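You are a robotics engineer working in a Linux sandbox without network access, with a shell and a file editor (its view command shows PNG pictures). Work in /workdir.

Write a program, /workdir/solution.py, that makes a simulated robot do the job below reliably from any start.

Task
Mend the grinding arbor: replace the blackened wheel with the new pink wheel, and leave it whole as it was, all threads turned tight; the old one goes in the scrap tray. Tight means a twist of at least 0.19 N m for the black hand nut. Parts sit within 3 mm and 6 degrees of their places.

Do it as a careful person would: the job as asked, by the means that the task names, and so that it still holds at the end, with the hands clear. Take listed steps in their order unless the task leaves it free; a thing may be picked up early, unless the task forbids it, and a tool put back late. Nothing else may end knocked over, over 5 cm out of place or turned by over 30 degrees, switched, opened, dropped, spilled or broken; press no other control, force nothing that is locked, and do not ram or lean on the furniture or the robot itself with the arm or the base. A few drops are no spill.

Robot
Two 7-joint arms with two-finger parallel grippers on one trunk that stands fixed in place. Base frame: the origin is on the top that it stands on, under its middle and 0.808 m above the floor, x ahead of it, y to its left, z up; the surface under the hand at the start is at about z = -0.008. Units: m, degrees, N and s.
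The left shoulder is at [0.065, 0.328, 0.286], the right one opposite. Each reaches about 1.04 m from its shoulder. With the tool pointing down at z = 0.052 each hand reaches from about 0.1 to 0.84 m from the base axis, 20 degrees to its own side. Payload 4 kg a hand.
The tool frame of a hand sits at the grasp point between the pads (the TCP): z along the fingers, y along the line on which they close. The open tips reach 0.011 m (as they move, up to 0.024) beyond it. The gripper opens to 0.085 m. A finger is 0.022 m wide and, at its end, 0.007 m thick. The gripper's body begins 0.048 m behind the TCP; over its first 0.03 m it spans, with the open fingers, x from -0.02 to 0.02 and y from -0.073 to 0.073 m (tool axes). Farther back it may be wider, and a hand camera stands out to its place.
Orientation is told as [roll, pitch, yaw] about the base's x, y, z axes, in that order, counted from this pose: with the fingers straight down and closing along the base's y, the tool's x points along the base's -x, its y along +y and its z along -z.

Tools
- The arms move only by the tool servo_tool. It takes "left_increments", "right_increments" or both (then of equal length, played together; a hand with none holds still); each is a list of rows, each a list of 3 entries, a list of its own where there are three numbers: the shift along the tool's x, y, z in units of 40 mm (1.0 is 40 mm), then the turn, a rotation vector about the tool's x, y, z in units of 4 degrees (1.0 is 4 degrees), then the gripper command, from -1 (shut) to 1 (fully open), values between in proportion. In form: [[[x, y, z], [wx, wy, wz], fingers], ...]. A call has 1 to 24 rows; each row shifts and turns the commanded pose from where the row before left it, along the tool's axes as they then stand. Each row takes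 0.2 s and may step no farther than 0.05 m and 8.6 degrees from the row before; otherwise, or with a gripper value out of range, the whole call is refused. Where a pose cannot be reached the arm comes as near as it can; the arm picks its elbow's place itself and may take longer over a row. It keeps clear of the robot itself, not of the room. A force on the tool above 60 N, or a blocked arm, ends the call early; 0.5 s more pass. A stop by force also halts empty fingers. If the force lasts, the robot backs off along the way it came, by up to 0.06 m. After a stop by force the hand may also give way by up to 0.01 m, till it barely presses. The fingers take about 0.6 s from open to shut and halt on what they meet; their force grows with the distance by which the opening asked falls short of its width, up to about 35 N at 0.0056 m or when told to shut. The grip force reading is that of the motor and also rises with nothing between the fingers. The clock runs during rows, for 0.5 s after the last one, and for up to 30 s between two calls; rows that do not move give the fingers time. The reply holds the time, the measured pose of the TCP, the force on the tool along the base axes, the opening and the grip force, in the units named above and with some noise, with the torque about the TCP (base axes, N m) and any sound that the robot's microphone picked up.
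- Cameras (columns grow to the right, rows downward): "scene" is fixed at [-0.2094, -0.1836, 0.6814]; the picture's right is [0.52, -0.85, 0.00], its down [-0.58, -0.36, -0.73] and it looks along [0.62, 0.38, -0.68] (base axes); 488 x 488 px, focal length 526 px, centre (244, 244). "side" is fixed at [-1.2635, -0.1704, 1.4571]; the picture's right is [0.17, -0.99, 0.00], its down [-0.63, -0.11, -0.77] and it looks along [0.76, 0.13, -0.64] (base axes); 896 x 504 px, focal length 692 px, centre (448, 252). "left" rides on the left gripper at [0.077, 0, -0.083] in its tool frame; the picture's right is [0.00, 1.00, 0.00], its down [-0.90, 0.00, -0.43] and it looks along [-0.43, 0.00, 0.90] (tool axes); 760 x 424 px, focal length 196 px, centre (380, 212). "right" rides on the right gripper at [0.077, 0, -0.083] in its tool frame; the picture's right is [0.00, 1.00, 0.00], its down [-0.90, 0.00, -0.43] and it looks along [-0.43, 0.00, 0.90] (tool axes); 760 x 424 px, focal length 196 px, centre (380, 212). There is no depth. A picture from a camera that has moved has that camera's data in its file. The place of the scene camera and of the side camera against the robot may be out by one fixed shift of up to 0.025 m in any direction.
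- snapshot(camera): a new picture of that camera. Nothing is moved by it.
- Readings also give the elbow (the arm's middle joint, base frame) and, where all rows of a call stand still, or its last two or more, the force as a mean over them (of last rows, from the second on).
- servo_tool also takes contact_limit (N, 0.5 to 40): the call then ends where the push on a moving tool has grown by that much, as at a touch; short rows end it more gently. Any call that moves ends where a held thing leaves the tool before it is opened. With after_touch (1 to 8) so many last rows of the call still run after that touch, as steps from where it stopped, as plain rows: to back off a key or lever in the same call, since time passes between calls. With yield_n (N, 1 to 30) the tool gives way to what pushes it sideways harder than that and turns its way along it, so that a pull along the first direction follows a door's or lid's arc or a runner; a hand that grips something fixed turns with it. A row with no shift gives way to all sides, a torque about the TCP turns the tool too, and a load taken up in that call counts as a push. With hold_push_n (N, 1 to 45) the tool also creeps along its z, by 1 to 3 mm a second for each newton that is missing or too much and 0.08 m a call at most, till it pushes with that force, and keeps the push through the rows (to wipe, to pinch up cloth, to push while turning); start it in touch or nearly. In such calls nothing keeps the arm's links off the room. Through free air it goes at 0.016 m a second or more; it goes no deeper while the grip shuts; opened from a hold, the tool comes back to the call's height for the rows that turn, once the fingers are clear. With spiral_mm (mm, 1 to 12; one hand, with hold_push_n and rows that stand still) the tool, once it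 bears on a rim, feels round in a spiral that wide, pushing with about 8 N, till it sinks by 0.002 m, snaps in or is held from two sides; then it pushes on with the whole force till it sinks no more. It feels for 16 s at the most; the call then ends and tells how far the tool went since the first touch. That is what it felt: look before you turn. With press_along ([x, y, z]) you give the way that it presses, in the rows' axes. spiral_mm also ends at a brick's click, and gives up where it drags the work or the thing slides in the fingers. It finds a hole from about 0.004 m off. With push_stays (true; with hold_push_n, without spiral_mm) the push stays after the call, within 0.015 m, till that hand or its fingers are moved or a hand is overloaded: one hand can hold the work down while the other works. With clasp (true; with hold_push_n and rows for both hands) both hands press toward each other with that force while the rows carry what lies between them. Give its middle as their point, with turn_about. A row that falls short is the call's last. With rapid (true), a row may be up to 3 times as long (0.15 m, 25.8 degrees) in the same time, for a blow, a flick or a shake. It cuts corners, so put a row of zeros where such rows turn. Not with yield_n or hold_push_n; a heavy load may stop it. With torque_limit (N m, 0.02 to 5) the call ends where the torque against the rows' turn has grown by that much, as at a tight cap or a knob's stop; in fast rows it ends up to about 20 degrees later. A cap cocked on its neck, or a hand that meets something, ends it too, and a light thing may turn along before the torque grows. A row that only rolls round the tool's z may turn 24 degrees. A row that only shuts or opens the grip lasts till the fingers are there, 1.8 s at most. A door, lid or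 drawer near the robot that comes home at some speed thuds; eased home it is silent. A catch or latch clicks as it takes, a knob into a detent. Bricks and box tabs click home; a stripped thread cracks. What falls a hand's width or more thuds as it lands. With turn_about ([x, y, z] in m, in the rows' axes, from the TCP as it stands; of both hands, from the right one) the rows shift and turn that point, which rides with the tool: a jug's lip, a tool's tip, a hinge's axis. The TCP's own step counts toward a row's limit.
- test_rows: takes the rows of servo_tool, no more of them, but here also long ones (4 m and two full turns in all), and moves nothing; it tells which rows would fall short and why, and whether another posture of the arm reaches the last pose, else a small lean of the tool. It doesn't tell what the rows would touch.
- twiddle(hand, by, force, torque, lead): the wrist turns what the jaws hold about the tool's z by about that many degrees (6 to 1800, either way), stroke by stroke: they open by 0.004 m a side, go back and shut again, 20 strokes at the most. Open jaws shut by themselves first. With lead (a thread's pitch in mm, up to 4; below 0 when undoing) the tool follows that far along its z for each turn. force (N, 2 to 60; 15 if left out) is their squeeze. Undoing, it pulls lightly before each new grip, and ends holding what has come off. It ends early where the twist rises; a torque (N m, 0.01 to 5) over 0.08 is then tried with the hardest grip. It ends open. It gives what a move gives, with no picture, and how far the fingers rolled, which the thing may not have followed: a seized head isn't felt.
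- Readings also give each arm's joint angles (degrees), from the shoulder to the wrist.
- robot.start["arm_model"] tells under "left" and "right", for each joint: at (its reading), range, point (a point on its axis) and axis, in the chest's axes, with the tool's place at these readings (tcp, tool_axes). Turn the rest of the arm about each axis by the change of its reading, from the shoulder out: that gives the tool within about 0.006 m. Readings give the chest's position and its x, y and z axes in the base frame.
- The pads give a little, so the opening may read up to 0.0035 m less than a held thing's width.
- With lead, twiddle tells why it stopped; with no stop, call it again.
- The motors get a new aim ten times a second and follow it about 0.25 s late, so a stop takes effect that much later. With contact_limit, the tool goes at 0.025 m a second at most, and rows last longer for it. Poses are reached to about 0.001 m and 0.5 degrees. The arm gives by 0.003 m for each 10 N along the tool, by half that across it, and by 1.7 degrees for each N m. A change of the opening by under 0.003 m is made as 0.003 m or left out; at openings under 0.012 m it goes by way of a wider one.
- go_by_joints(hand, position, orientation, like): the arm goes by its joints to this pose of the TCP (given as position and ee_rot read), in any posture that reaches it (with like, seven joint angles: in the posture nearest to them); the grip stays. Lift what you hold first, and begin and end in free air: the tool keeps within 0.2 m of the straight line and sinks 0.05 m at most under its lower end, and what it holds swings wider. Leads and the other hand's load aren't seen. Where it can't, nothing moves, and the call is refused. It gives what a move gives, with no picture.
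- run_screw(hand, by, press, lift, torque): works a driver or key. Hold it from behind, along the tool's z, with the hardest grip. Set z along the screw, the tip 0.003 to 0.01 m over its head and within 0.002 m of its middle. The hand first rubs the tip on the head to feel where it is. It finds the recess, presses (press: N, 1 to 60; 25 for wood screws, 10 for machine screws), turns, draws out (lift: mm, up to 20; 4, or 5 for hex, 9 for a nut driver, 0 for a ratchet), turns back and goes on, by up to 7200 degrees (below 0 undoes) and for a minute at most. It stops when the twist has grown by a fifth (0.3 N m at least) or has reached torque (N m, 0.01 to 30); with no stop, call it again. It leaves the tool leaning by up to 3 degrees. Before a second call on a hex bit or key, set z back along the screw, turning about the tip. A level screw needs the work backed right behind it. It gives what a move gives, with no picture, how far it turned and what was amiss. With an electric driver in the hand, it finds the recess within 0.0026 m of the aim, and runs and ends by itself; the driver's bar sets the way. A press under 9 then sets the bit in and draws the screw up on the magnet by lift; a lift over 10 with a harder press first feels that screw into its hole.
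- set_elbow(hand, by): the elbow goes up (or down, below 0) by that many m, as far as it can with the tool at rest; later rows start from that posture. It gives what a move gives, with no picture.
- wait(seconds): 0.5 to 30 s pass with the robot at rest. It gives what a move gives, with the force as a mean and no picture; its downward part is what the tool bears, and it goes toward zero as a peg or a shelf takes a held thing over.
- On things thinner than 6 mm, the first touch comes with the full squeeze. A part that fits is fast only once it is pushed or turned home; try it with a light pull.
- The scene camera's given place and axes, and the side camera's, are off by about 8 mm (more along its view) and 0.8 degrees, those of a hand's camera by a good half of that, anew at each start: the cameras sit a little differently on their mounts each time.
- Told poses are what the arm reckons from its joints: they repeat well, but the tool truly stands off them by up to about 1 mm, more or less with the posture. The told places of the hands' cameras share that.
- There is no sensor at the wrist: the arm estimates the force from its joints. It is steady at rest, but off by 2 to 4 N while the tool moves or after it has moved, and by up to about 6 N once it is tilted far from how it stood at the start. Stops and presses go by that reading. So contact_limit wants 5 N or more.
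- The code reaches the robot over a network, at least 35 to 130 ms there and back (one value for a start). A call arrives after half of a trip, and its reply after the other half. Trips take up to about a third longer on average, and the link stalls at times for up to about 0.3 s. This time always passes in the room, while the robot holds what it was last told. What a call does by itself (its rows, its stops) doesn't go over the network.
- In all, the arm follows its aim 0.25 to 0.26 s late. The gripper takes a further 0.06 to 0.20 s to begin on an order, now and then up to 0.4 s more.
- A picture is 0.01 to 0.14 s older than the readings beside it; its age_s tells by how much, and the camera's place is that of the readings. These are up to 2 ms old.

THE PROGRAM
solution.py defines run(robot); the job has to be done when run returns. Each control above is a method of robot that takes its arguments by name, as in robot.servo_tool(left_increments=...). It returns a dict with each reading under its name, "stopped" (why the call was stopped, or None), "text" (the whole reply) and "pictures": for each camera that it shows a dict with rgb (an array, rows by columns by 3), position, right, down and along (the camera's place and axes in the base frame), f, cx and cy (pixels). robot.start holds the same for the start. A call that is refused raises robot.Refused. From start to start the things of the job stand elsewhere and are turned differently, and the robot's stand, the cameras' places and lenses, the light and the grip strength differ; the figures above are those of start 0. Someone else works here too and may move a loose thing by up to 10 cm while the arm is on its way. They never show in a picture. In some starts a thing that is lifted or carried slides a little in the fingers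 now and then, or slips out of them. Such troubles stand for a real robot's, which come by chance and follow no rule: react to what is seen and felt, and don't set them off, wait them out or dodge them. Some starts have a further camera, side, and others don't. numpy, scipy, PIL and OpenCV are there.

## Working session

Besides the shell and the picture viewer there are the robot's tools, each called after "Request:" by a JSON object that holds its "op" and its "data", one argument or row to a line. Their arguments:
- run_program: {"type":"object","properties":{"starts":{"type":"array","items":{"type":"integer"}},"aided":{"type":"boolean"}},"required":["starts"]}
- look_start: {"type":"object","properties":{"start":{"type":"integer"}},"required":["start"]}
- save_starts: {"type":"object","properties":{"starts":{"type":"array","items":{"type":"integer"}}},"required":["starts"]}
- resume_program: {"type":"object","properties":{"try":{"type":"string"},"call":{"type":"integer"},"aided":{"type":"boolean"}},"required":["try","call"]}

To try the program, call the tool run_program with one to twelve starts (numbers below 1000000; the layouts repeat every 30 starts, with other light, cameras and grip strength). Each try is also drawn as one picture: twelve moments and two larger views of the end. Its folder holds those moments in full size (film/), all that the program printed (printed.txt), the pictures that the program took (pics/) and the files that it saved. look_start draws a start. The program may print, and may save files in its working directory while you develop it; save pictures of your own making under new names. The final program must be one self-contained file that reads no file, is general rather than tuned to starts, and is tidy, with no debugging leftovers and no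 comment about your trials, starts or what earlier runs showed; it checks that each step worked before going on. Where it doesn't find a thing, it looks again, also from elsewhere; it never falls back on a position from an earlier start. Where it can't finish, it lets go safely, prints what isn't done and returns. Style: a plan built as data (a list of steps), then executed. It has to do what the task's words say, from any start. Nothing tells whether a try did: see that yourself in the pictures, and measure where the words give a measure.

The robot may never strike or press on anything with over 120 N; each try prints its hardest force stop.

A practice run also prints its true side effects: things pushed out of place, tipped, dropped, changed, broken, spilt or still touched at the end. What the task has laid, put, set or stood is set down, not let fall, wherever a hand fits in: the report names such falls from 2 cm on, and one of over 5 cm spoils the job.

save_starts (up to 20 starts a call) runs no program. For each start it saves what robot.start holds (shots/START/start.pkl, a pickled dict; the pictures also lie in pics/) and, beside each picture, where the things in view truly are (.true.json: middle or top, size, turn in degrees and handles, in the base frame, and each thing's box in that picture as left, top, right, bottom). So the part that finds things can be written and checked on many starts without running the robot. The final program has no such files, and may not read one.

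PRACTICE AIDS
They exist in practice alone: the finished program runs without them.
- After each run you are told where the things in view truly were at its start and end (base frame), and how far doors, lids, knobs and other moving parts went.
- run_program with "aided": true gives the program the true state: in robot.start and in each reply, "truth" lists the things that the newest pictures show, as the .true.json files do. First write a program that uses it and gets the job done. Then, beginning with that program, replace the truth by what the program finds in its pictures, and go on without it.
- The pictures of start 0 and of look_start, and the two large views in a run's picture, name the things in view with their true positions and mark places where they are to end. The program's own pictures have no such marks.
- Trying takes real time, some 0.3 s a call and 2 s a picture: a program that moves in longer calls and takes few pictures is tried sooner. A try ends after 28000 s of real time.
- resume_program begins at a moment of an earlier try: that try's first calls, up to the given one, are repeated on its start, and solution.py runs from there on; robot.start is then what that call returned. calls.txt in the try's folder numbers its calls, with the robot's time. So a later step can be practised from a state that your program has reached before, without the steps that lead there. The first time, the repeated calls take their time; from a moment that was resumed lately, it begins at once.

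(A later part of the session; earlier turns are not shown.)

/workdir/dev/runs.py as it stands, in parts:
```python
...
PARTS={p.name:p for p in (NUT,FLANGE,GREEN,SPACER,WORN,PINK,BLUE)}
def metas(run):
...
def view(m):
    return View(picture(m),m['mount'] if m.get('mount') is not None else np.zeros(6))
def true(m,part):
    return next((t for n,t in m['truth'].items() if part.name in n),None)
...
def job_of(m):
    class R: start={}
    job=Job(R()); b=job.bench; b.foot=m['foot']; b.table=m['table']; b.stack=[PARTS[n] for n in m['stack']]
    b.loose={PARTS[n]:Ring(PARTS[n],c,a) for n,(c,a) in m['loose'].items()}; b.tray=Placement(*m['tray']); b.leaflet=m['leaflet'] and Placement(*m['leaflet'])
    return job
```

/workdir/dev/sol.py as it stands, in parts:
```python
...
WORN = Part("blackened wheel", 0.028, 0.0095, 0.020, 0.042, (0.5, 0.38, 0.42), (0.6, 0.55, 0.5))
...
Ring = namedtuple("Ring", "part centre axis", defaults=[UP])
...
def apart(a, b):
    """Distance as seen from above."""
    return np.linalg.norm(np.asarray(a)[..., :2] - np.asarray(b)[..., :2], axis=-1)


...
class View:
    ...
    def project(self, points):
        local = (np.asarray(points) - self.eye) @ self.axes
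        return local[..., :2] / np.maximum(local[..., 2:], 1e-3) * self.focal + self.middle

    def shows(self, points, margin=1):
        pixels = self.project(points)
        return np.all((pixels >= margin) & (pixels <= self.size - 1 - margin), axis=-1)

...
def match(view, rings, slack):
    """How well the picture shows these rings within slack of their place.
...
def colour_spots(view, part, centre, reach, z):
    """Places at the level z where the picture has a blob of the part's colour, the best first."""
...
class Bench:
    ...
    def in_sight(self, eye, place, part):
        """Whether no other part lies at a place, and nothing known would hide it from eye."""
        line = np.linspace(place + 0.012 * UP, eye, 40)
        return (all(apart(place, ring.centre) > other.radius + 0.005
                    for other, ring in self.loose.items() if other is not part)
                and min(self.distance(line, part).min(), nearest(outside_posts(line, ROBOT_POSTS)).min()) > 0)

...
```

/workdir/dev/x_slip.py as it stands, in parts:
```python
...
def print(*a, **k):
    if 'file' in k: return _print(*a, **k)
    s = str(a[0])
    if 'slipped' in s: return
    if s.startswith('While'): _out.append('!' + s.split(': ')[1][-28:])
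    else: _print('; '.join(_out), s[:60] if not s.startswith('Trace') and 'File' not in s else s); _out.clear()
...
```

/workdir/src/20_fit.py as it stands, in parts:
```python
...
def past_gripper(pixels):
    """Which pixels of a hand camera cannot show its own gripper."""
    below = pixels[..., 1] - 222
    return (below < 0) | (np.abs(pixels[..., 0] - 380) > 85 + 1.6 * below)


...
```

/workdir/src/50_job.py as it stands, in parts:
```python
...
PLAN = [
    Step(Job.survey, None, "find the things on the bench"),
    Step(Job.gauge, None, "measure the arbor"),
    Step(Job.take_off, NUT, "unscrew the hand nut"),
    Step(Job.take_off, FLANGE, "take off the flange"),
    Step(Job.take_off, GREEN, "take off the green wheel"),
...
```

Request:
{"op": "run_program", "data": {
  "starts": [0,1,4,6,10,13,17,23],
  "aided": true
}}

```text
start 0: the program ran to its end; ended at 760 s after 516 calls; force stops 0; side effects: none; picture: runs/020_start0/film.png
truly, at the start (base frame, m): pink wheel middle [0.479, 0.352, 0.002], turned 48.0 degrees; thin green wheel middle [0.35, 0.151, 0.074], turned -133.0 degrees; steel flange middle [0.35, 0.151, 0.086], turned -133.0 degrees; black hand nut middle [0.35, 0.151, 0.101], turned -133.0 degrees; blackened wheel middle [0.35, 0.151, 0.044], turned -133.0 degrees; scrap top [0.219, -0.072, -0.004], turned -136.0 degrees; leaflet middle [0.496, -0.113, 0.125], turned -132.0 degrees; coarse blue wheel middle [0.577, 0.309, 0.0], turned -133.0 degrees; scrap tray middle [0.219, -0.072, 0.007], turned -136.0 degrees
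truly, at the end (base frame, m): pink wheel middle [0.479, 0.352, 0.002], turned 48.0 degrees; wide brass spacer middle [0.35, 0.151, 0.061], turned -133.0 degrees; thin green wheel middle [0.35, 0.151, 0.074], turned -133.0 degrees; steel flange middle [0.435, 0.183, -0.002], turned 109.0 degrees; black hand nut middle [0.47, 0.211, 0.0], turned 90.0 degrees; blackened wheel middle [0.35, 0.151, 0.044], turned -133.0 degrees; scrap top [0.219, -0.072, -0.004], turned -136.0 degrees; leaflet middle [0.496, -0.113, 0.125], turned -132.0 degrees; coarse blue wheel middle [0.59, 0.313, 0.0], turned -135.0 degrees
nut r238 z1 t180; !ers missed the steel flange.; flang r91 z1 t0; !e place of the steel flange.; !e place of the steel flange.; !e place of the steel flange.; !e place of the steel flange. Not done: take off the flange; take off the green wheel; tak
 calls 516 real 524s cpu 24s

start 1: the program ran to its end; ended at 282 s after 178 calls; force stops 0; side effects: none; picture: runs/020_start1/film.png
truly, at the start (base frame, m): pink wheel middle [0.659, -0.081, 0.004], turned 62.0 degrees; thin green wheel middle [0.538, -0.055, 0.076], turned 171.0 degrees; steel flange middle [0.538, -0.055, 0.088], turned 171.0 degrees; black hand nut middle [0.538, -0.055, 0.103], turned 171.0 degrees; blackened wheel middle [0.538, -0.055, 0.046], turned 171.0 degrees; scrap top [0.255, 0.034, -0.002], turned -173.0 degrees; leaflet middle [0.489, -0.281, 0.127], turned 165.0 degrees; scrap tray middle [0.255, 0.034, 0.009], turned -173.0 degrees
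truly, at the end (base frame, m): pink wheel middle [0.659, -0.081, 0.004], turned 62.0 degrees; thin green wheel middle [0.538, -0.055, 0.076], turned 171.0 degrees; steel flange middle [0.538, -0.055, 0.088], turned 171.0 degrees; black hand nut middle [0.504, -0.025, 0.016], turned 172.0 degrees; blackened wheel middle [0.538, -0.055, 0.046], turned 171.0 degrees; scrap top [0.255, 0.034, -0.002], turned -173.0 degrees; leaflet middle [0.489, -0.281, 0.127], turned 165.0 degrees
nut r46 z13 t0; !place of the black hand nut.; !place of the black hand nut.; !place of the black hand nut.; !place of the black hand nut.; !place of the black hand nut. Not done: unscrew the hand nut; take off the flange; take of
 calls 178 real 221s cpu 9s

start 4: the program ran to its end; ended at 607 s after 441 calls; force stops 0; side effects: ga green was dropped, not set down; ga nut was dropped, not set down; ga spacer was dropped, not set down; picture: runs/020_start4/film.png
truly, at the start (base frame, m): pink wheel middle [0.201, 0.181, 0.001], turned 51.0 degrees; wide brass spacer middle [0.247, 0.091, 0.06], turned -75.0 degrees; thin green wheel middle [0.247, 0.091, 0.073], turned -75.0 degrees; steel flange middle [0.247, 0.091, 0.085], turned -75.0 degrees; black hand nut middle [0.247, 0.091, 0.1], turned -75.0 degrees; blackened wheel middle [0.247, 0.091, 0.043], turned -75.0 degrees; scrap top [0.242, -0.216, -0.005], turned -49.0 degrees; leaflet middle [0.537, 0.154, 0.124], turned -68.0 degrees; coarse blue wheel middle [0.233, 0.367, -0.001], turned -75.0 degrees; scrap tray middle [0.242, -0.216, 0.006], turned -49.0 degrees
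truly, at the end (base frame, m): 
nut r111 z-1 t0 The arbor is mended and the blackened wheel is in the scrap 
 calls 441 real 460s cpu 14s

start 6: the program ran to its end; ended at 852 s after 503 calls; force stops 0; side effects: none; picture: runs/020_start6/film.png
truly, at the start (base frame, m): pink wheel middle [0.326, 0.281, 0.007], turned 127.0 degrees; wide brass spacer middle [0.28, 0.123, 0.066], turned -124.0 degrees; thin green wheel middle [0.28, 0.123, 0.079], turned -124.0 degrees; steel flange middle [0.28, 0.123, 0.091], turned -124.0 degrees; black hand nut middle [0.28, 0.123, 0.106], turned -124.0 degrees; blackened wheel middle [0.28, 0.123, 0.049], turned -124.0 degrees; scrap top [0.194, -0.089, 0.001], turned -123.0 degrees; leaflet middle [0.607, 0.09, 0.13], turned -128.0 degrees; scrap tray middle [0.194, -0.089, 0.012], turned -123.0 degrees; coarse blue wheel middle [0.482, 0.312, 0.005], turned -124.0 degrees
truly, at the end (base frame, m): pink wheel middle [0.326, 0.281, 0.007], turned 127.0 degrees; wide brass spacer middle [0.28, 0.123, 0.066], turned -124.0 degrees; thin green wheel middle [0.28, 0.123, 0.079], turned -124.0 degrees; steel flange middle [0.28, 0.123, 0.091], turned -124.0 degrees; blackened wheel middle [0.28, 0.123, 0.049], turned -124.0 degrees; scrap top [0.194, -0.089, 0.001], turned -123.0 degrees
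nut r654 z-794 t3; !nut is nowhere on the table.; !d nut is not on the spindle.; !nut is nowhere on the table.; !d nut is not on the spindle.; !nut is nowhere on the table. Not done: unscrew the hand nut; take off the flange; take of
 calls 503 real 555s cpu 24s

start 10: the program ran to its end; ended at 1037 s after 721 calls; force stops 0; side effects: ga worn was dropped, not set down; ga green was dropped, not set down; ga flange was dropped, not set down; picture: runs/020_start10/film.png
truly, at the start (base frame, m): pink wheel middle [0.663, 0.124, 0.002], turned -40.0 degrees; thin green wheel middle [0.543, -0.043, 0.074], turned 173.0 degrees; steel flange middle [0.543, -0.043, 0.086], turned 173.0 degrees; black hand nut middle [0.543, -0.043, 0.101], turned 173.0 degrees; blackened wheel middle [0.543, -0.043, 0.044], turned 173.0 degrees; scrap top [0.304, 0.011, -0.004], turned -153.0 degrees; leaflet middle [0.471, -0.216, 0.125], turned 172.0 degrees; scrap tray middle [0.304, 0.011, 0.007], turned -153.0 degrees
truly, at the end (base frame, m): 
nut r185 z0 t180; !eel is nowhere on the table.; !wheel is not on the spindle.; !eel is nowhere on the table.; !wheel is not on the spindle.; !eel is nowhere on the table. Not done: put the blackened wheel in the scrap tray.
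 calls 721 real 679s cpu 25s

start 13: the program ran to its end; ended at 752 s after 494 calls; force stops 0; side effects: ga nut on the floor; picture: runs/020_start13/film.png
truly, at the start (base frame, m): pink wheel middle [0.283, 0.055, 0.002], turned -179.0 degrees; wide brass spacer middle [0.457, 0.032, 0.061], turned 10.0 degrees; thin green wheel middle [0.457, 0.032, 0.074], turned 10.0 degrees; steel flange middle [0.457, 0.032, 0.086], turned 10.0 degrees; black hand nut middle [0.457, 0.032, 0.1], turned 10.0 degrees; blackened wheel middle [0.457, 0.032, 0.044], turned 10.0 degrees; scrap top [0.717, -0.029, -0.004], turned 34.0 degrees; leaflet middle [0.461, 0.294, 0.125], turned 26.0 degrees; coarse blue wheel middle [0.181, 0.042, 0.0], turned 10.0 degrees
truly, at the end (base frame, m): pink wheel middle [0.283, 0.055, 0.002], turned -179.0 degrees; wide brass spacer middle [0.457, 0.032, 0.061], turned 10.0 degrees; thin green wheel middle [0.457, 0.032, 0.074], turned 10.0 degrees; steel flange middle [0.457, 0.032, 0.086], turned 10.0 degrees; blackened wheel middle [0.457, 0.032, 0.044], turned 10.0 degrees; scrap top [0.717, -0.029, -0.004], turned 34.0 degrees; leaflet middle [0.461, 0.294, 0.125], turned 26.0 degrees
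!nut is nowhere on the table.; !d nut is not on the spindle.; !nut is nowhere on the table.; !d nut is not on the spindle.; !nut is nowhere on the table. Not done: unscrew the hand nut; take off the flange; take of
 calls 494 real 505s cpu 22s

start 17: the program ran to its end; ended at 612 s after 444 calls; force stops 0; side effects: ga nut was dropped, not set down; ga spacer was dropped, not set down; ga worn was dropped, not set down; ga flange was dropped, not set down; picture: runs/020_start17/film.png
truly, at the start (base frame, m): pink wheel middle [0.272, 0.057, 0.004], turned 20.0 degrees; thin green wheel middle [0.433, 0.041, 0.076], turned 10.0 degrees; steel flange middle [0.433, 0.041, 0.088], turned 10.0 degrees; black hand nut middle [0.433, 0.041, 0.102], turned 10.0 degrees; blackened wheel middle [0.433, 0.041, 0.046], turned 10.0 degrees; scrap top [0.641, 0.081, -0.002], turned 38.0 degrees; leaflet middle [0.449, 0.259, 0.126], turned 6.0 degrees; scrap tray middle [0.641, 0.081, 0.009], turned 38.0 degrees
truly, at the end (base frame, m): 
nut r88 z1 t180 The arbor is mended and the blackened wheel is in the scrap 
 calls 444 real 453s cpu 13s

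start 23: the program ran to its end; ended at 877 s after 591 calls; force stops 0; side effects: none; picture: runs/020_start23/film.png
truly, at the start (base frame, m): pink wheel middle [0.62, 0.043, 0.009], turned -14.0 degrees; thin green wheel middle [0.507, -0.007, 0.081], turned 179.0 degrees; steel flange middle [0.507, -0.007, 0.093], turned 179.0 degrees; black hand nut middle [0.507, -0.007, 0.108], turned 179.0 degrees; blackened wheel middle [0.507, -0.007, 0.051], turned 179.0 degrees; scrap top [0.246, 0.031, 0.003], turned -171.0 degrees; leaflet middle [0.533, -0.269, 0.132], turned 166.0 degrees; scrap tray middle [0.246, 0.031, 0.014], turned -171.0 degrees
truly, at the end (base frame, m): pink wheel middle [0.62, 0.041, 0.009], turned -14.0 degrees; wide brass spacer middle [0.48, 0.227, 0.017], turned 90.0 degrees; thin green wheel middle [0.406, -0.067, 0.005], turned 64.0 degrees; steel flange middle [0.509, 0.135, 0.005], turned -118.0 degrees; black hand nut middle [0.386, 0.053, 0.007], turned 172.0 degrees; blackened wheel middle [0.507, -0.007, 0.051], turned 179.0 degrees; scrap top [0.246, 0.031, 0.003], turned -171.0 degrees
nut r182 z0 t180; flang r278 z0 t180; green r121 z0 t180; space r235 z11 t90; !cer is nowhere on the table.; !pacer is not on the spindle.; !cer is nowhere on the table.; !pacer is not on the spindle.; !cer is nowhere on the table. Not done: take off the spacer; put the blackened wheel in th
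 calls 591 real 588s cpu 19s
```

```bash
cd /workdir/dev && python - <<'E'
from runs import *
for run in ('020_start17','020_start4','019_start16'):
    print(run,[(m['n'],len(m['truth'])) for m in metas(run)])
E
grep -v "SNAP\|^>" ../runs/020_start17/log.txt | sed -n '/take off the flange/,/take off the green/p' | cut -c1-210
```

```text
020_start17 [(6, 7), (8, 7), (9, 7), (10, 7), (16, 9), (20, 9), (24, 9), (28, 9), (32, 9), (37, 9), (41, 9), (53, 9), (68, 9), (76, 9), (84, 9), (92, 9), (100, 9), (108, 9), (117, 9), (126, 9), (131, 9), (142, 9), (146, 9), (150, 9), (155, 10), (161, 9), (172, 9), (177, 9), (183, 9), (194, 0), (203, 0), (213, 0), (218, 0), (222, 0), (227, 0), (233, 0), (244, 0), (253, 0), (263, 0), (267, 0), (271, 0), (276, 0), (282, 0), (293, 0), (302, 0), (312, 0), (319, 0), (323, 0), (329, 0), (333, 0), (338, 0), (344, 0), (353, 0), (357, 0), (361, 0), (366, 0), (372, 0), (383, 0), (392, 0), (402, 0), (406, 0), (410, 0), (414, 0), (418, 0), (423, 0), (429, 0), (434, 0), (444, 0)]
020_start4 [(6, 9), (8, 9), (9, 9), (10, 9), (16, 10), (20, 10), (24, 10), (28, 10), (33, 10), (37, 10), (41, 10), (53, 10), (68, 10), (76, 10), (84, 10), (92, 10), (100, 10), (108, 10), (117, 10), (126, 10), (131, 10), (142, 10), (146, 10), (150, 10), (155, 10), (161, 10), (170, 10), (174, 10), (178, 10), (183, 10), (189, 10), (200, 0), (209, 0), (219, 0), (223, 0), (227, 0), (232, 0), (238, 0), (249, 0), (258, 0), (268, 0), (272, 0), (276, 0), (280, 0), (284, 0), (288, 0), (294, 0), (296, 0), (297, 0), (298, 0), (304, 0), (309, 0), (315, 0), (326, 0), (335, 0), (345, 0), (349, 0), (353, 0), (358, 0), (364, 0), (375, 0), (384, 0), (394, 0), (403, 0), (407, 0), (411, 0), (415, 0), (420, 0), (426, 0), (431, 0), (441, 0)]
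019_start16 [(6, 7), (8, 7), (9, 7), (10, 7), (17, 9), (21, 9), (25, 9), (29, 9), (33, 9), (37, 9), (41, 9), (53, 9), (68, 9), (76, 9), (84, 9), (92, 9), (100, 9), (109, 9), (118, 9), (127, 9), (132, 9), (142, 9), (146, 9), (150, 9), (154, 9), (160, 10), (166, 10), (175, 9), (179, 9), (183, 9), (189, 10), (195, 9), (206, 9), (215, 9), (226, 9), (235, 9), (246, 10), (255, 10), (266, 10), (275, 10), (280, 8), (290, 9), (294, 10), (299, 10), (305, 10), (311, 10), (322, 10), (326, 9), (331, 10), (337, 10), (343, 10), (353, 10), (357, 10), (362, 10), (368, 9), (374, 10), (384, 9), (388, 9), (393, 9), (399, 9), (405, 9), (415, 9), (419, 9), (424, 10), (430, 10), (438, 9)]
===== take off the flange
192 296s l take_off/lift_off/rise_on_spindle/look_at_spindle/go/follow [0.3 -0.1 170.5] [0.1 0.1 142. ] F [-0.8 -1.4 -0.1] Tz 0.07 w 45.1 g 0 [42 30 7 94 -4 56 4]
193 298s l take_off/lift_off/rise_on_spindle/look_at_spindle/rest [0.2 -0.2 170.4] [0.1 0.1 142. ] F [-0.9 -1.4 -0.2] Tz 0.07 w 45.1 g 0 [42 30 7 94 -4 56 4]
195 299s l take_off/lift_off/reach_round/set_jaws [0.2 -0.2 170.4] [0.1 0.1 142. ] F [-0.9 -1.3 -0.1] Tz 0.07 w 54.3 g 0 [42 30 7 94 -4 56 4]
197 300s l take_off/lift_off/reach_round/go/follow [0.3 -0. 161.9] [0.1 0.1 142. ] F [-0.4 -0.5 1. ] Tz 0.16 w 54.3 g 0 [42 31 7 95 -4 54 4]
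198 301s l take_off/lift_off/reach_round/move/follow [-0.5 -0. 152.7] [0.1 0.1 142.5] F [1.8 -3.1 0.4] Tz 0.20 w 54.3 g 0 [42 32 7 96 -5 53 4]
199 304s l take_off/lift_off/reach_round/probe [-0.4 -0.2 116.5] [0.1 0.1 142.5] F [0.3 -2.6 0.3] Tz 0.21 w 54.3 g 0 [43 35 8 98 -6 48 6]
200 305s l take_off/lift_off/reach_round/move/follow [0.1 0.1 112.9] [0.1 0.1 142.5] F [-0.3 -2.2 0.8] Tz 0.10 w 54.3 g 0 [43 35 8 98 -6 47 6]
201 307s l take_off/lift_off/shut_on/set_jaws [0.3 0.3 112.4] [-0.1 -0.2 142. ] F [0.5 -3. 0.7] Tz 0.10 w 42.0 g 40 [43 35 8 98 -6 47 6]
202 308s l take_off/lift_off/take_up/sight_load/rest [0.3 0.3 112.4] [-0.1 -0.2 142. ] F [0.4 -3. 0.7] Tz 0.10 w 42.0 g 41 [43 35 8 98 -6 47 6]
204 311s l take_off/lift_off/draw_up/probe [0.5 -0.2 160.6] [-0.1 -0.2 142. ] F [0.7 -2.9 0. ] Tz -0.12 w 42.0 g 40 [43 31 8 95 -5 55 5]
206 312s l take_off/lay_aside/set_down/go/follow [29.8 -46.7 163. ] [-0.2 -0.4 142. ] F [0. -0.4 -0.3] Tz 0.05 w 42.0 g 41 [44 37 8 83 -5 61 3]
207 314s l take_off/lay_aside/set_down/go [32.3 -51.5 163.6] [-0.2 0.2 142. ] F [0.2 -0.6 1.4] Tz 0.05 w 46.8 g 0 [45 37 8 83 -5 60 2] heard: thud
!!!!! SETBACK the steel flange slipped out of the fingers
208 315s l recover/set_jaws [32.3 -51.5 163.5] [-0.2 0.2 142. ] F [0.3 -0.6 1.3] Tz 0.02 w 84.8 g 0 [45 37 8 83 -5 60 2]
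209 318s l recover/probe [32.2 -51.4 202.9] [0.3 0.4 142. ] F [0.4 -0.2 -0.3] Tz -0.15 w 84.8 g 0 [44 35 8 79 -5 66 2]
211 320s l recover/look_at_spindle/go/follow [-0.3 0.3 170.6] [0.2 0.2 142.5] F [0.5 -2.5 1.2] Tz -0.08 w 84.8 g 0 [42 30 8 94 -5 56 4]
212 321s l recover/look_at_spindle/rest [-0.3 0.3 170.5] [0.2 0.2 142.5] F [0.6 -2.5 1.2] Tz -0.08 w 84.8 g 0 [42 30 8 94 -5 56 4]
215 325s l take_off/pick_up/locate/examine/look_at/look_down/go/follow [-36.5 -91. 142.3] [0.1 30.1 -149.9] F [-0.1 -0.8 0.5] Tz 0.10 w 84.8 g 0 [93 45 46 94 -1 49 -87]
216 326s l take_off/pick_up/locate/examine/look_at/look_down/go/tidy_elbow [-36.1 -90.1 142.6] [-0.3 29.8 -150.1] F [-0.1 -0.4 1.4] Tz 0.05 w 84.8 g 0 [81 40 25 93 18 52 -103] left hand out of reach, approached
217 328s l take_off/pick_up/locate/examine/look_at/look_down/rest [-36.2 -89.9 142.4] [-0.4 29.8 -150.1] F [0. -0.5 1.5] Tz 0.06 w 84.8 g 0 [81 41 25 93 18 52 -103]
220 330s l take_off/pick_up/locate/examine/look_at/look_down/go/follow [9.7 -149.5 155.6] [0.1 -0.1 -150.1] F [0.2 -1.4 1.1] Tz 0.01 w 84.8 g 0 [52 44 7 70 -6 66 -75]
221 331s l take_off/pick_up/locate/examine/look_at/look_down/rest [9.7 -149.5 155.6] [0.1 -0.1 -150.2] F [0.3 -1.4 1.2] Tz -0.01 w 84.8 g 0 [52 44 7 70 -6 66 -75]
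223 333s l take_off/pick_up/set_jaws [9.7 -149.5 155.6] [0.1 -0.1 -150.2] F [0.2 -1.4 1.1] Tz 0.02 w 59.9 g 0 [52 44 7 70 -6 66 -75]
225 335s l take_off/pick_up/go/follow [76.4 -111.4 48. ] [0.1 -0.1 -150.1] F [-0.1 -2.3 0.9] Tz 0.11 w 59.9 g 0 [45 55 6 70 -6 55 -67]
226 336s l take_off/pick_up/rest [76.4 -111.5 48.2] [0.1 -0.1 -150.1] F [-0.1 -2.3 0.9] Tz 0.10 w 59.9 g 0 [45 54 6 70 -6 55 -67]
228 337s l take_off/pick_up/move/follow [76.3 -111.4 40.5] [0.1 -0.1 -150.1] F [2.2 -1.1 1.4] Tz -0.04 w 59.9 g 0 [44 55 6 70 -6 55 -67]
229 339s l take_off/pick_up/probe [76.2 -111.7 24. ] [-0.2 0.3 -150.2] F [2.3 -1.4 1.8] Tz 0.14 w 59.9 g 0 [45 57 6 71 -6 53 -67]
230 340s l take_off/pick_up/rest [76.3 -111.8 24.5] [-0.2 0.3 -150.1] F [2.4 -1.5 1.9] Tz 0.14 w 59.9 g 0 [45 57 6 71 -6 53 -67]
231 342s l take_off/pick_up/shut_on/set_jaws [76.4 -111.8 24.5] [-0.1 0.3 -149.7] F [2.2 -0.5 1.8] Tz 0.06 w 42.0 g 40 [45 57 7 71 -6 53 -68]
232 343s l take_off/pick_up/take_up/sight_load/rest [76.4 -111.8 24.5] [-0.1 0.3 -149.7] F [2.2 -0.5 1.8] Tz 0.07 w 42.0 g 42 [45 57 7 71 -6 53 -68]
234 344s l take_off/pick_up/move/follow [75.9 -112. 54.1] [-0.2 0.3 -149.8] F [0. -3.6 -1.8] Tz -0.07 w 42.0 g 41 [45 54 7 70 -6 56 -68]
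236 346s l take_off/lay_aside/set_down/go/follow [60.3 -120.4 69.6] [-0.2 0.2 -150.1] F [1.7 -1.5 -0.1] Tz -0.01 w 42.0 g 41 [47 52 7 71 -6 57 -69]
237 347s l take_off/lay_aside/set_down/move/follow [60.2 -120.6 62.9] [-0.2 0.3 -150.2] F [0.5 -1.8 1.5] Tz 0.06 w 42.0 g 40 [47 53 7 71 -6 56 -69]
238 351s l take_off/lay_aside/set_down/probe [60.5 -120.4 24.4] [0.2 0.5 -150.2] F [0.1 -1.7 3.1] Tz 0.10 w 42.0 g 41 [47 56 7 73 -6 52 -69] TOUCH
239 352s l take_off/lay_aside/set_down/set_jaws [60.5 -120.3 24.2] [0.1 0.5 -150.1] F [-0.2 -1.4 2.8] Tz 0.10 w 52.1 g 0 [47 56 7 73 -6 52 -69]
240 354s l take_off/lay_aside/set_down/move/follow [60.5 -120. 69.5] [0.2 0.5 -150.2] F [1. -3.3 0.9] Tz 0.04 w 52.1 g 0 [47 52 7 72 -6 56 -69]
===== take off the green wheel
```

```bash
cd /workdir/dev; grep -v "SNAP" ../runs/020_start0/log.txt | sed -n '/take off the flange/,$p' | grep -v "> stance_for\|tidy\|rest \[" | sed -n 11,40p | cut -c1-200; python - <<'E'
from runs import *
ims=[]
for run,after,k in (('020_start0','flange',1),('020_start1','nut',1),('020_start10','black',1),('020_start23','spacer',1)):
    ms=[m for m in metas(run) if 'examine' in m['where'] and any(after in n for n in m['loose'])]
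    print(run,[m['n'] for m in ms][:8]); ims.append(cv2.imread(ms[0]['file']))
cv2.imwrite('../pics/odd.png',np.vstack([np.hstack(ims[:2]),np.hstack(ims[2:])]))
E
```

```text
191 292s l take_off/lift_off/draw_up/probe [0.5 -0.5 158.4] [-0.2 0. 148.4] F [1.3 1.1 -0.6] Tz -0.01 w 41.8 g 35 [38 17 8 120 -3 44 3]
193 293s l take_off/lay_aside/set_down/go/follow [19.3 -42.5 161.3] [0.3 -0.2 148.4] F [0.8 1.7 -1.9] Tz 0.01 w 41.8 g 35 [40 21 6 112 -4 47 0]
194 294s l take_off/lay_aside/set_down/go [22.2 -47.4 161.8] [0. 0.1 148.4] F [0.9 0.6 0.4] Tz 0.07 w 46.8 g 0 [41 22 7 112 -3 47 -1]
!!!!! SETBACK the steel flange slipped out of the fingers
195 295s l recover/set_jaws [22.3 -47.5 161.7] [0. 0.1 148.4] F [0.9 0.7 0.3] Tz 0.08 w 84.9 g 0 [41 22 7 112 -3 47 -1]
196 298s l recover/probe [22.7 -47. 201.7] [-0.1 0.2 148.4] F [1.1 1.3 0.9] Tz 0.00 w 84.9 g 0 [41 18 7 108 -2 54 -2]
198 300s l recover/look_at_spindle/go/follow [-0.3 0. 170.5] [-0.1 0.1 148.4] F [1. 0.5 1.5] Tz 0.13 w 84.9 g 0 [37 16 7 119 -3 46 3]
202 305s l take_off/pick_up/locate/examine/look_at/look_down/go/follow [-32.5 -101.2 155.9] [0.1 -0.3 -135.1] F [1.1 1.5 1.1] Tz 0.16 w 84.9 g 0 [64 22 23 114 -12 46 -80]
> sightings []
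206 309s l take_off/pick_up/locate/leads/look_at/look_down/go/follow [-31.9 -101.6 265.6] [0. -0.1 -135.1] F [1.5 1.2 0.1] Tz -0.03 w 84.9 g 0 [67 13 24 102 -6 66 -86]
> sightings [(([76]), ([437.6, 182.2, -2.5])), (([65]), ([100.7, 300. , -2.5])), (([65]), ([105. , 368.9, -2.5]))]
210 316s l take_off/pick_up/locate/examine/look_at/look_down/go/follow [88.2 108. 155.4] [0. 0. 90.] F [0.7 1. 0.5] Tz 0.07 w 84.9 g 0 [14 22 5 112 -3 46 82]
> sightings [(([86]), ([466.2, 207.6, -2.5]))]
> measure (([1.6, 0.1, -3.7]), 0.38)
214 320s l take_off/pick_up/locate/leads/look_at/look_down/go/follow [151.4 29.5 225.3] [0. 0.1 90. ] F [1.2 1.1 -0.1] Tz 0.07 w 84.9 g 0 [22 26 6 90 -3 64 74]
> sightings [(([67]), ([103.2, 369.9, -2.5])), (([65]), ([97.8, 302.8, -2.5]))]
218 327s l take_off/pick_up/locate/leads/look_at/look_down/go/park/follow [-177.4 488.7 429. ] [-0.1 0.1 -154.9] F [0.8 1.1 0.4] Tz 0.11 w 84.9 g 0 [-20 1 53 85 -1 94 47]
219 330s r take_off/pick_up/locate/leads/look_at/look_down/go/rise [-177.5 -791.1 428.5] [-0.1 0.1 155. ] F [-0.6 0.1 -0.2] Tz 0.00 w 85.3 g 0 [-16 2 57 85 -1 94 48]
220 333s r take_off/pick_up/locate/leads/look_at/look_down/go/unfold [11.2 -350.9 428.6] [0. -0.1 -89.9] F [-2. -0.1 -0.3] Tz -0.01 w 85.3 g 0 [30 2 7 84 0 94 67]
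222 338s r take_off/pick_up/locate/leads/look_at/look_down/go/follow [-25.4 66.2 239.2] [0.2 -15.1 -0.4] F [-3.5 0.9 -1.2] Tz -0.03 w 85.3 g 0 [63 42 -17 64 27 74 97]
> sightings []
226 344s r take_off/pick_up/locate/leads/look_at/look_down/go/park/follow [41.1 -481.1 427.7] [-0.1 0. -134.8] F [-1.6 0.6 1.1] Tz 0.01 w 85.3 g 0 [17 2 18 84 -1 94 46]
228 350s l take_off/pick_up/locate/leads/look_at/look_down/go/follow [47. -31.4 274.8] [0. 0.2 -151.2] F [0.5 0.9 -0.6] Tz 0.08 w 84.9 g 0 [43 14 15 98 -4 68 -57]
229 352s l take_off/pick_up/locate/leads/look_at/look_down/go/follow [-109.7 -198.2 225.5] [0. 0.2 -149.9] F [1.7 1.3 0.8] Tz 0.16 w 84.9 g 0 [69 20 6 100 -2 61 -92]
> sightings [(([68]), ([102.9, 300. , -2.5])), (([59]), ([115. , 367.4, -2.5]))]
232 355s r take_off/pick_up/locate/leads/overview/rise [41.2 -480.9 427.7] [-0.1 0. -134.8] F [-1.7 0.6 1.1] Tz 0.02 w 85.3 g 0 [17 2 18 84 -1 94 46]
233 356s l take_off/pick_up/locate/leads/overview/rise [-110. -198. 428.2] [0.1 0.2 -149.9] F [1.5 0.3 -0.3] Tz 0.03 w 84.9 g 0 [68 14 6 69 -1 96 -93]
234 365s l take_off/pick_up/locate/leads/overview/unfold [10.5 49.4 428.3] [0.1 0.2 90.1] F [1.3 0.1 -0.5] Tz 0.11 w 84.9 g 0 [30 2 8 84 0 94 67]
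235 367s r take_off/pick_up/locate/leads/overview/unfold [10. -351.1 428.4] [-0.2 -0.1 -89.9] F [-1.3 0. -0.1] Tz 0.14 w 85.3 g 0 [28 2 5 84 0 94 67]
> sightings [(([67]), ([967.2, 341. , -2.5])), (([65]), ([107.1, 371. , -2.5])), (([62]), ([434.5, 182. , -2.5]))]
020_start0 [204, 212, 247, 251, 267, 282, 314, 318]
020_start1 [148, 154, 160, 166, 172]
020_start10 [154, 158, 203, 211, 256, 272, 317, 325]
020_start23 [319, 341, 361, 423, 431, 443, 519, 527]
```

View /workdir/pics/odd.png

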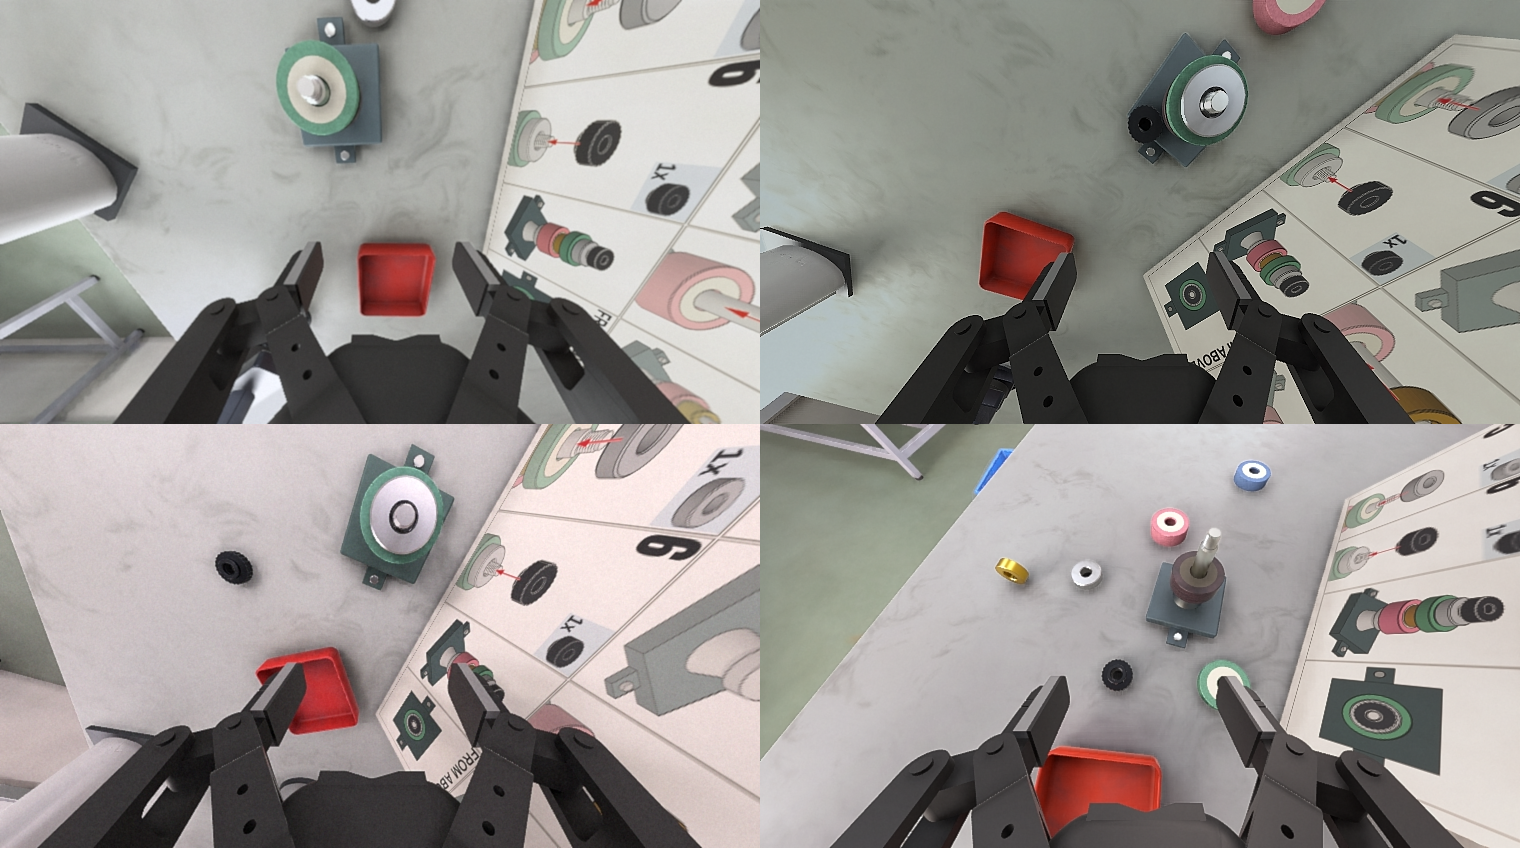

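```bash
cd /workdir/dev && python - <<'E'
from runs import *
ms=[m for m in metas('020_start10') if WORN.name in m['loose']]
print([(m['n'],m['where'][-25:]) for m in ms[:8]])
ims=[cv2.imread(m['file']) for m in (ms[0],ms[2],ms[3],ms[4])]
cv2.imwrite('../pics/odd.png',np.vstack([np.hstack(ims[:2]),np.hstack(ims[2:])]))
E
```

```text
[(366, 'recover/look_at_spindle'), (370, 'ap/inspect_tray/look_down'), (375, 'examine/look_at/look_down'), (379, 'e/leads/look_at/look_down'), (385, 'e/leads/look_at/look_down'), (392, 'e/leads/look_at/look_down'), (397, 'e/leads/look_at/look_down'), (401, 'examine/look_at/look_down')]
```

View /workdir/pics/odd.png

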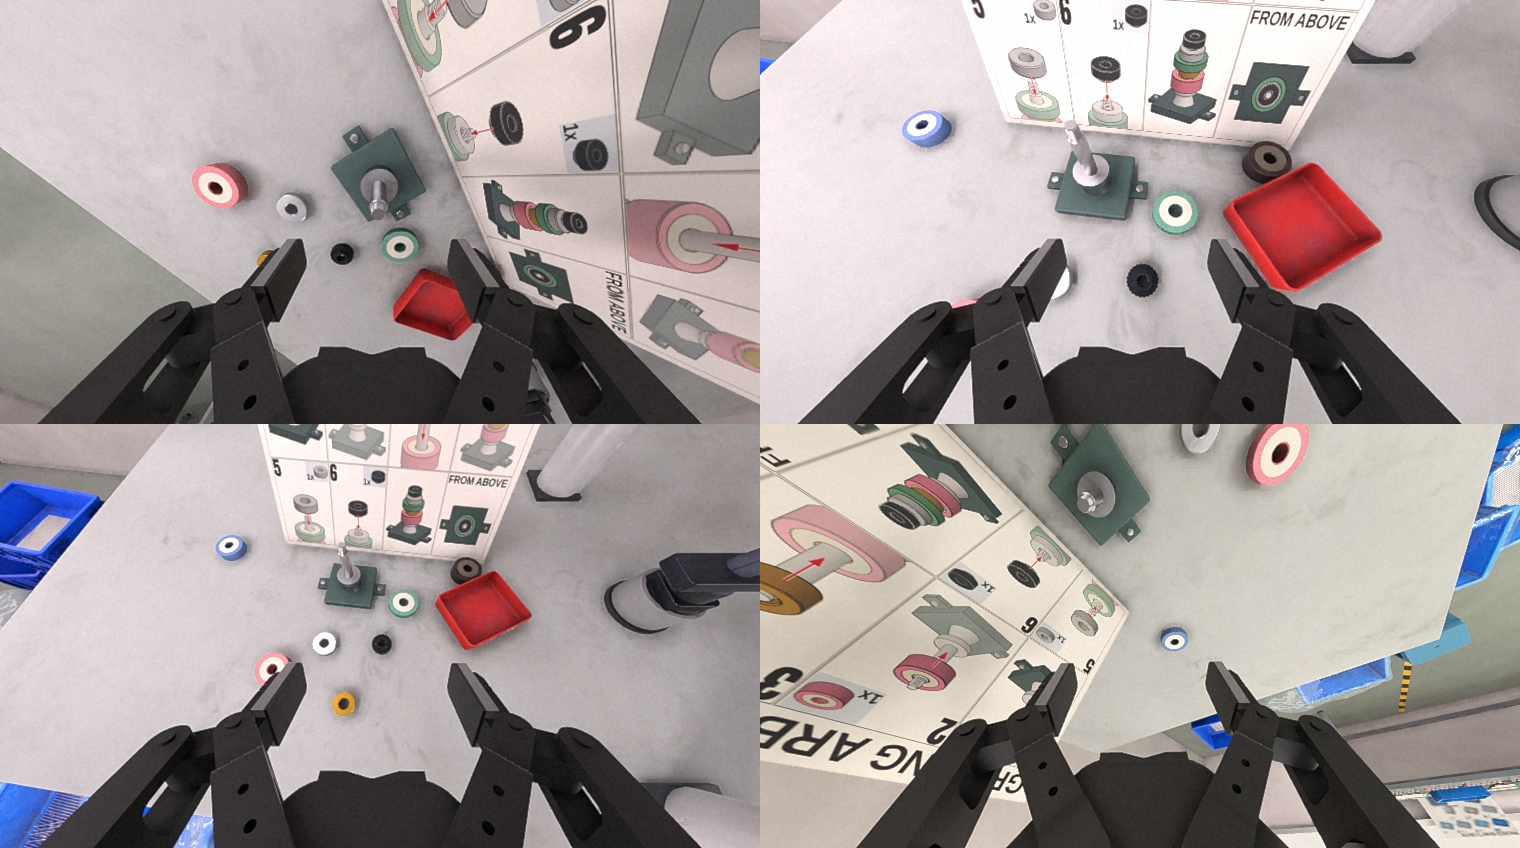

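```bash
cd /workdir/dev && grep -v "SNAP" ../runs/020_start10/log.txt | sed -n '/^36[4-9] /,/^41[0-9] /p' | grep  "sightings\|measure\|follow" | cut -c1-170; python - <<'E'
from runs import *
np.set_printoptions(precision=3)
ms=[m for m in metas('020_start10') if WORN.name in m['loose']]
for m in (ms[2],ms[3],ms[7]):
    v=view(m); j=job_of(m); b=j.bench; z=b.table+0.01
    print(m['n'],v.eye,b.tray,b.leaflet)
    for s in colour_spots(v,WORN,b.loose[WORN].centre,0.35,z)[:8]:
        l,sh=match(v,[Ring(WORN,s)],0.025); print('  ',s,b.in_sight(v.eye,s,WORN),round(l,2),s+sh)
cv2.imwrite('../pics/odd.png',cv2.imread(ms[7]['file']))
E
```

```text
364 497s l recover/look_at_spindle/go/follow [-0.1 0.3 170.4] [-0.1 0.1 142.2] F [2.7 -0.2 -0.6] Tz -0.01 w 85.2 g 0 [38 48 0 60 0 72 0]
368 501s l scrap/inspect_tray/look_down/go/follow [-306.4 86.8 229.3] [-0.1 0.1 149.9] F [1.4 0.3 -1.6] Tz -0.02 w 85.2 g 0 [55 10 -3 113 1 57 -29]
372 507s l scrap/pick_up/locate/examine/look_at/look_down/go/follow [-55.4 113.3 130.9] [-0.2 45.3 89.8] F [0.9 3. -2.4] Tz 0.09 w 85.2 g 0 [-31 58 -60 108 6 25 77]
> sightings []
377 514s l scrap/pick_up/locate/leads/look_at/look_down/go/follow [-56.2 212.7 230.2] [-0.1 44.9 90.1] F [-0.2 3.8 -1.1] Tz 0.19 w 85.2 g 0 [-18 30 -14 104 -44 61 122]
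> sightings [(([51]), ([111.6, -350.1, 1.7]))]
381 520s l scrap/pick_up/locate/leads/look_at/look_down/go/park/follow [-370.3 683.1 428.2] [0. -0.1 -154.9] F [1.1 -1.3 -1.3] Tz 0.03 w 85.2 g 0 [-54 2 17 84 0 94 46]
383 524s r scrap/pick_up/locate/leads/look_at/look_down/go/follow [86.4 -18.3 242.2] [-0.1 -14.9 -45.1] F [0.3 -0.5 -1.1] Tz -0.12 w 85.2 g 0 [25 46 -17 54 27 80 94]
> sightings []
387 530s r scrap/pick_up/locate/leads/look_at/look_down/go/park/follow [-153.4 -286.4 428.8] [0. 0.3 -134.8] F [1. 0.4 -1. ] Tz -0.26 w 85.2 g 0 [-1 2 0 84 0 94 46]
389 535s l scrap/pick_up/locate/leads/look_at/look_down/go/follow [-142.9 167.3 254.2] [-0.2 -0.2 -163.8] F [0.6 -0.4 0.2] Tz 0.04 w 85.2 g 0 [14 17 -22 99 7 65 -54]
390 537s l scrap/pick_up/locate/leads/look_at/look_down/go/follow [-195.1 85.1 230.8] [-0.1 -0.2 -164.6] F [1.5 0.4 0.3] Tz 0.16 w 85.2 g 0 [27 20 -24 100 9 62 -69]
> sightings []
394 542s l scrap/pick_up/locate/leads/look_at/look_down/go/follow [-159.4 -52.9 230.9] [0.1 0.1 119.9] F [1.4 -0.6 -0.5] Tz 0.04 w 85.2 g 0 [32 40 -40 74 25 75 -11]
> sightings [(([51]), ([515.4, -64. , 1.7]))]
399 547s l scrap/pick_up/locate/examine/look_at/look_down/go/follow [-82.6 33.6 160. ] [0. -0.1 134.9] F [0.7 -0.1 0.4] Tz 0.00 w 85.2 g 0 [30 39 -17 83 12 60 -5]
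> sightings []
> sightings []
375 [0.485 0.079 0.231] Placement(place=array([ 0.302,  0.012, -0.008]), yaw=np.float64(26.857919627882506)) Placement(place=array([ 0.477, -0.115, -0.008]), yaw=175)
   [ 0.546 -0.259  0.002] False 0.73 [ 0.544 -0.267  0.002]
   [ 0.321 -0.079  0.002] True 0.42 [ 0.317 -0.076  0.002]
   [ 0.495 -0.4    0.002] False 0.59 [ 0.487 -0.4    0.002]
   [ 0.39  -0.328  0.002] False 0.5 [ 0.393 -0.331  0.002]
   [0.744 0.167 0.002] True 0.36 [0.72  0.159 0.002]
   [0.504 0.17  0.002] True 0.49 [0.529 0.169 0.002]
   [0.384 0.065 0.002] True 0.18 [0.379 0.089 0.002]
   [0.252 0.167 0.002] True 0.44 [0.273 0.156 0.002]
379 [0.485 0.178 0.331] Placement(place=array([ 0.302,  0.012, -0.008]), yaw=np.float64(26.857919627882506)) Placement(place=array([ 0.477, -0.115, -0.008]), yaw=175)
   [ 0.318 -0.079  0.002] True 0.37 [ 0.316 -0.075  0.002]
   [0.642 0.155 0.002] True 0.48 [0.637 0.151 0.002]
   [ 0.537 -0.247  0.002] False 0.63 [ 0.539 -0.257  0.002]
   [0.345 0.158 0.002] True 0.54 [0.347 0.15  0.002]
   [0.543 0.299 0.002] True 0.38 [0.554 0.297 0.002]
   [0.453 0.299 0.002] True 0.38 [0.441 0.297 0.002]
   [ 0.405 -0.295  0.002] False 0.56 [ 0.408 -0.279  0.002]
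   [ 0.492 -0.355  0.002] False 0.55 [ 0.499 -0.359  0.002]
401 [ 0.509 -0.062  0.234] Placement(place=array([ 0.302,  0.012, -0.008]), yaw=np.float64(26.857919627882506)) Placement(place=array([ 0.477, -0.115, -0.008]), yaw=175)
   [ 0.321 -0.07   0.002] True 0.6 [ 0.316 -0.075  0.002]
   [0.468 0.191 0.002] True 0.57 [0.47  0.182 0.002]
   [ 0.249 -0.001  0.002] True 0.29 [ 0.2   -0.     0.002]
   [0.246 0.299 0.002] True 0.4 [0.258 0.326 0.002]
   [ 0.378 -0.235  0.002] False 0.54 [ 0.383 -0.222  0.002]
   [0.471 0.299 0.002] True 0.38 [0.449 0.287 0.002]
   [0.642 0.101 0.002] False 0.4 [0.649 0.107 0.002]
   [0.144 0.206 0.002] True 0.43 [0.142 0.215 0.002]
```

```bash
cd /workdir/dev
cp -r ../src src_bak1; cat > t_rival.py <<'E'
from runs import *
np.set_printoptions(precision=2)
res={}
for run in sorted(os.listdir('/workdir/runs')):
  if not run.startswith(tuple(sys.argv[1:])): continue
  for m in metas(run):
    if 'look_at/' not in m['where']: continue
    v=view(m); b=job_of(m).bench
    for part in PARTS.values():
        t=true(m,part)
        if t is None or 5<t[1]<175: continue
        c=np.array(t[0])
        if c[2]-b.table>0.015 or not v.shows(c,30) or not past_gripper(v.project(c)+[0,20]) or apart(c,v.eye)>0.3 or not b.in_sight(v.eye,c,part): continue
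        L={}
        c=c+match(v,[Ring(part,c)],0.01)[1]
        for p in PARTS.values():
            L[p]=match(v,[Ring(p,c)],0.006)[0]
        r=max((p for p in L if p is not part),key=L.get)
        res.setdefault((part.name,'near' if np.linalg.norm(c-v.eye)<0.17 else 'far'),[]).append((L[part],L[r],L[part]-L[r],r.name))
for k,v in sorted(res.items()):
    a=np.array([x[:3] for x in v]); print(k,len(v),'own',np.percentile(a[:,0],[0,5,50]),'rival',np.percentile(a[:,1],[50,95,100]),'diff',np.percentile(a[:,2],[0,2,10,50]),v[a[:,2].argmin()][3])
E
time python t_rival.py 015 016
```

```text
('black hand nut', 'far') 101 own [0.86 0.9  0.94] rival [0.89 0.92 0.92] diff [-0.01 -0.    0.02  0.05] steel flange
('blackened wheel', 'far') 14 own [0.   0.04 0.11] rival [0.33 0.49 0.52] diff [-0.34 -0.32 -0.26 -0.13] thin green wheel
('blackened wheel', 'near') 1 own [0.95 0.95 0.95] rival [0.5 0.5 0.5] diff [0.45 0.45 0.45 0.45] steel flange
('brass spacer', 'far') 48 own [0.4  0.68 0.93] rival [0.51 0.6  0.7 ] diff [-0.11 -0.04  0.28  0.42] steel flange
('coarse blue wheel', 'far') 19 own [0.77 0.77 0.85] rival [0.62 0.66 0.68] diff [0.17 0.17 0.18 0.22] thin green wheel
('coarse blue wheel', 'near') 1 own [0.58 0.58 0.58] rival [0.41 0.41 0.41] diff [0.17 0.17 0.17 0.17] thin green wheel
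('pink wheel', 'far') 35 own [0.8  0.83 0.89] rival [0.64 0.7  0.71] diff [0.1  0.12 0.19 0.25] steel flange
('steel flange', 'far') 74 own [0.55 0.61 0.74] rival [0.59 0.75 0.8 ] diff [0.02 0.03 0.05 0.1 ] blackened wheel
('thin green wheel', 'far') 58 own [0.79 0.8  0.85] rival [0.72 0.77 0.8 ] diff [0.05 0.05 0.08 0.13] steel flange
('thin green wheel', 'near') 1 own [0.87 0.87 0.87] rival [0.76 0.76 0.76] diff [0.11 0.11 0.11 0.11] steel flange
real	0m12.599s
user	0m12.247s
sys	0m0.181s
```

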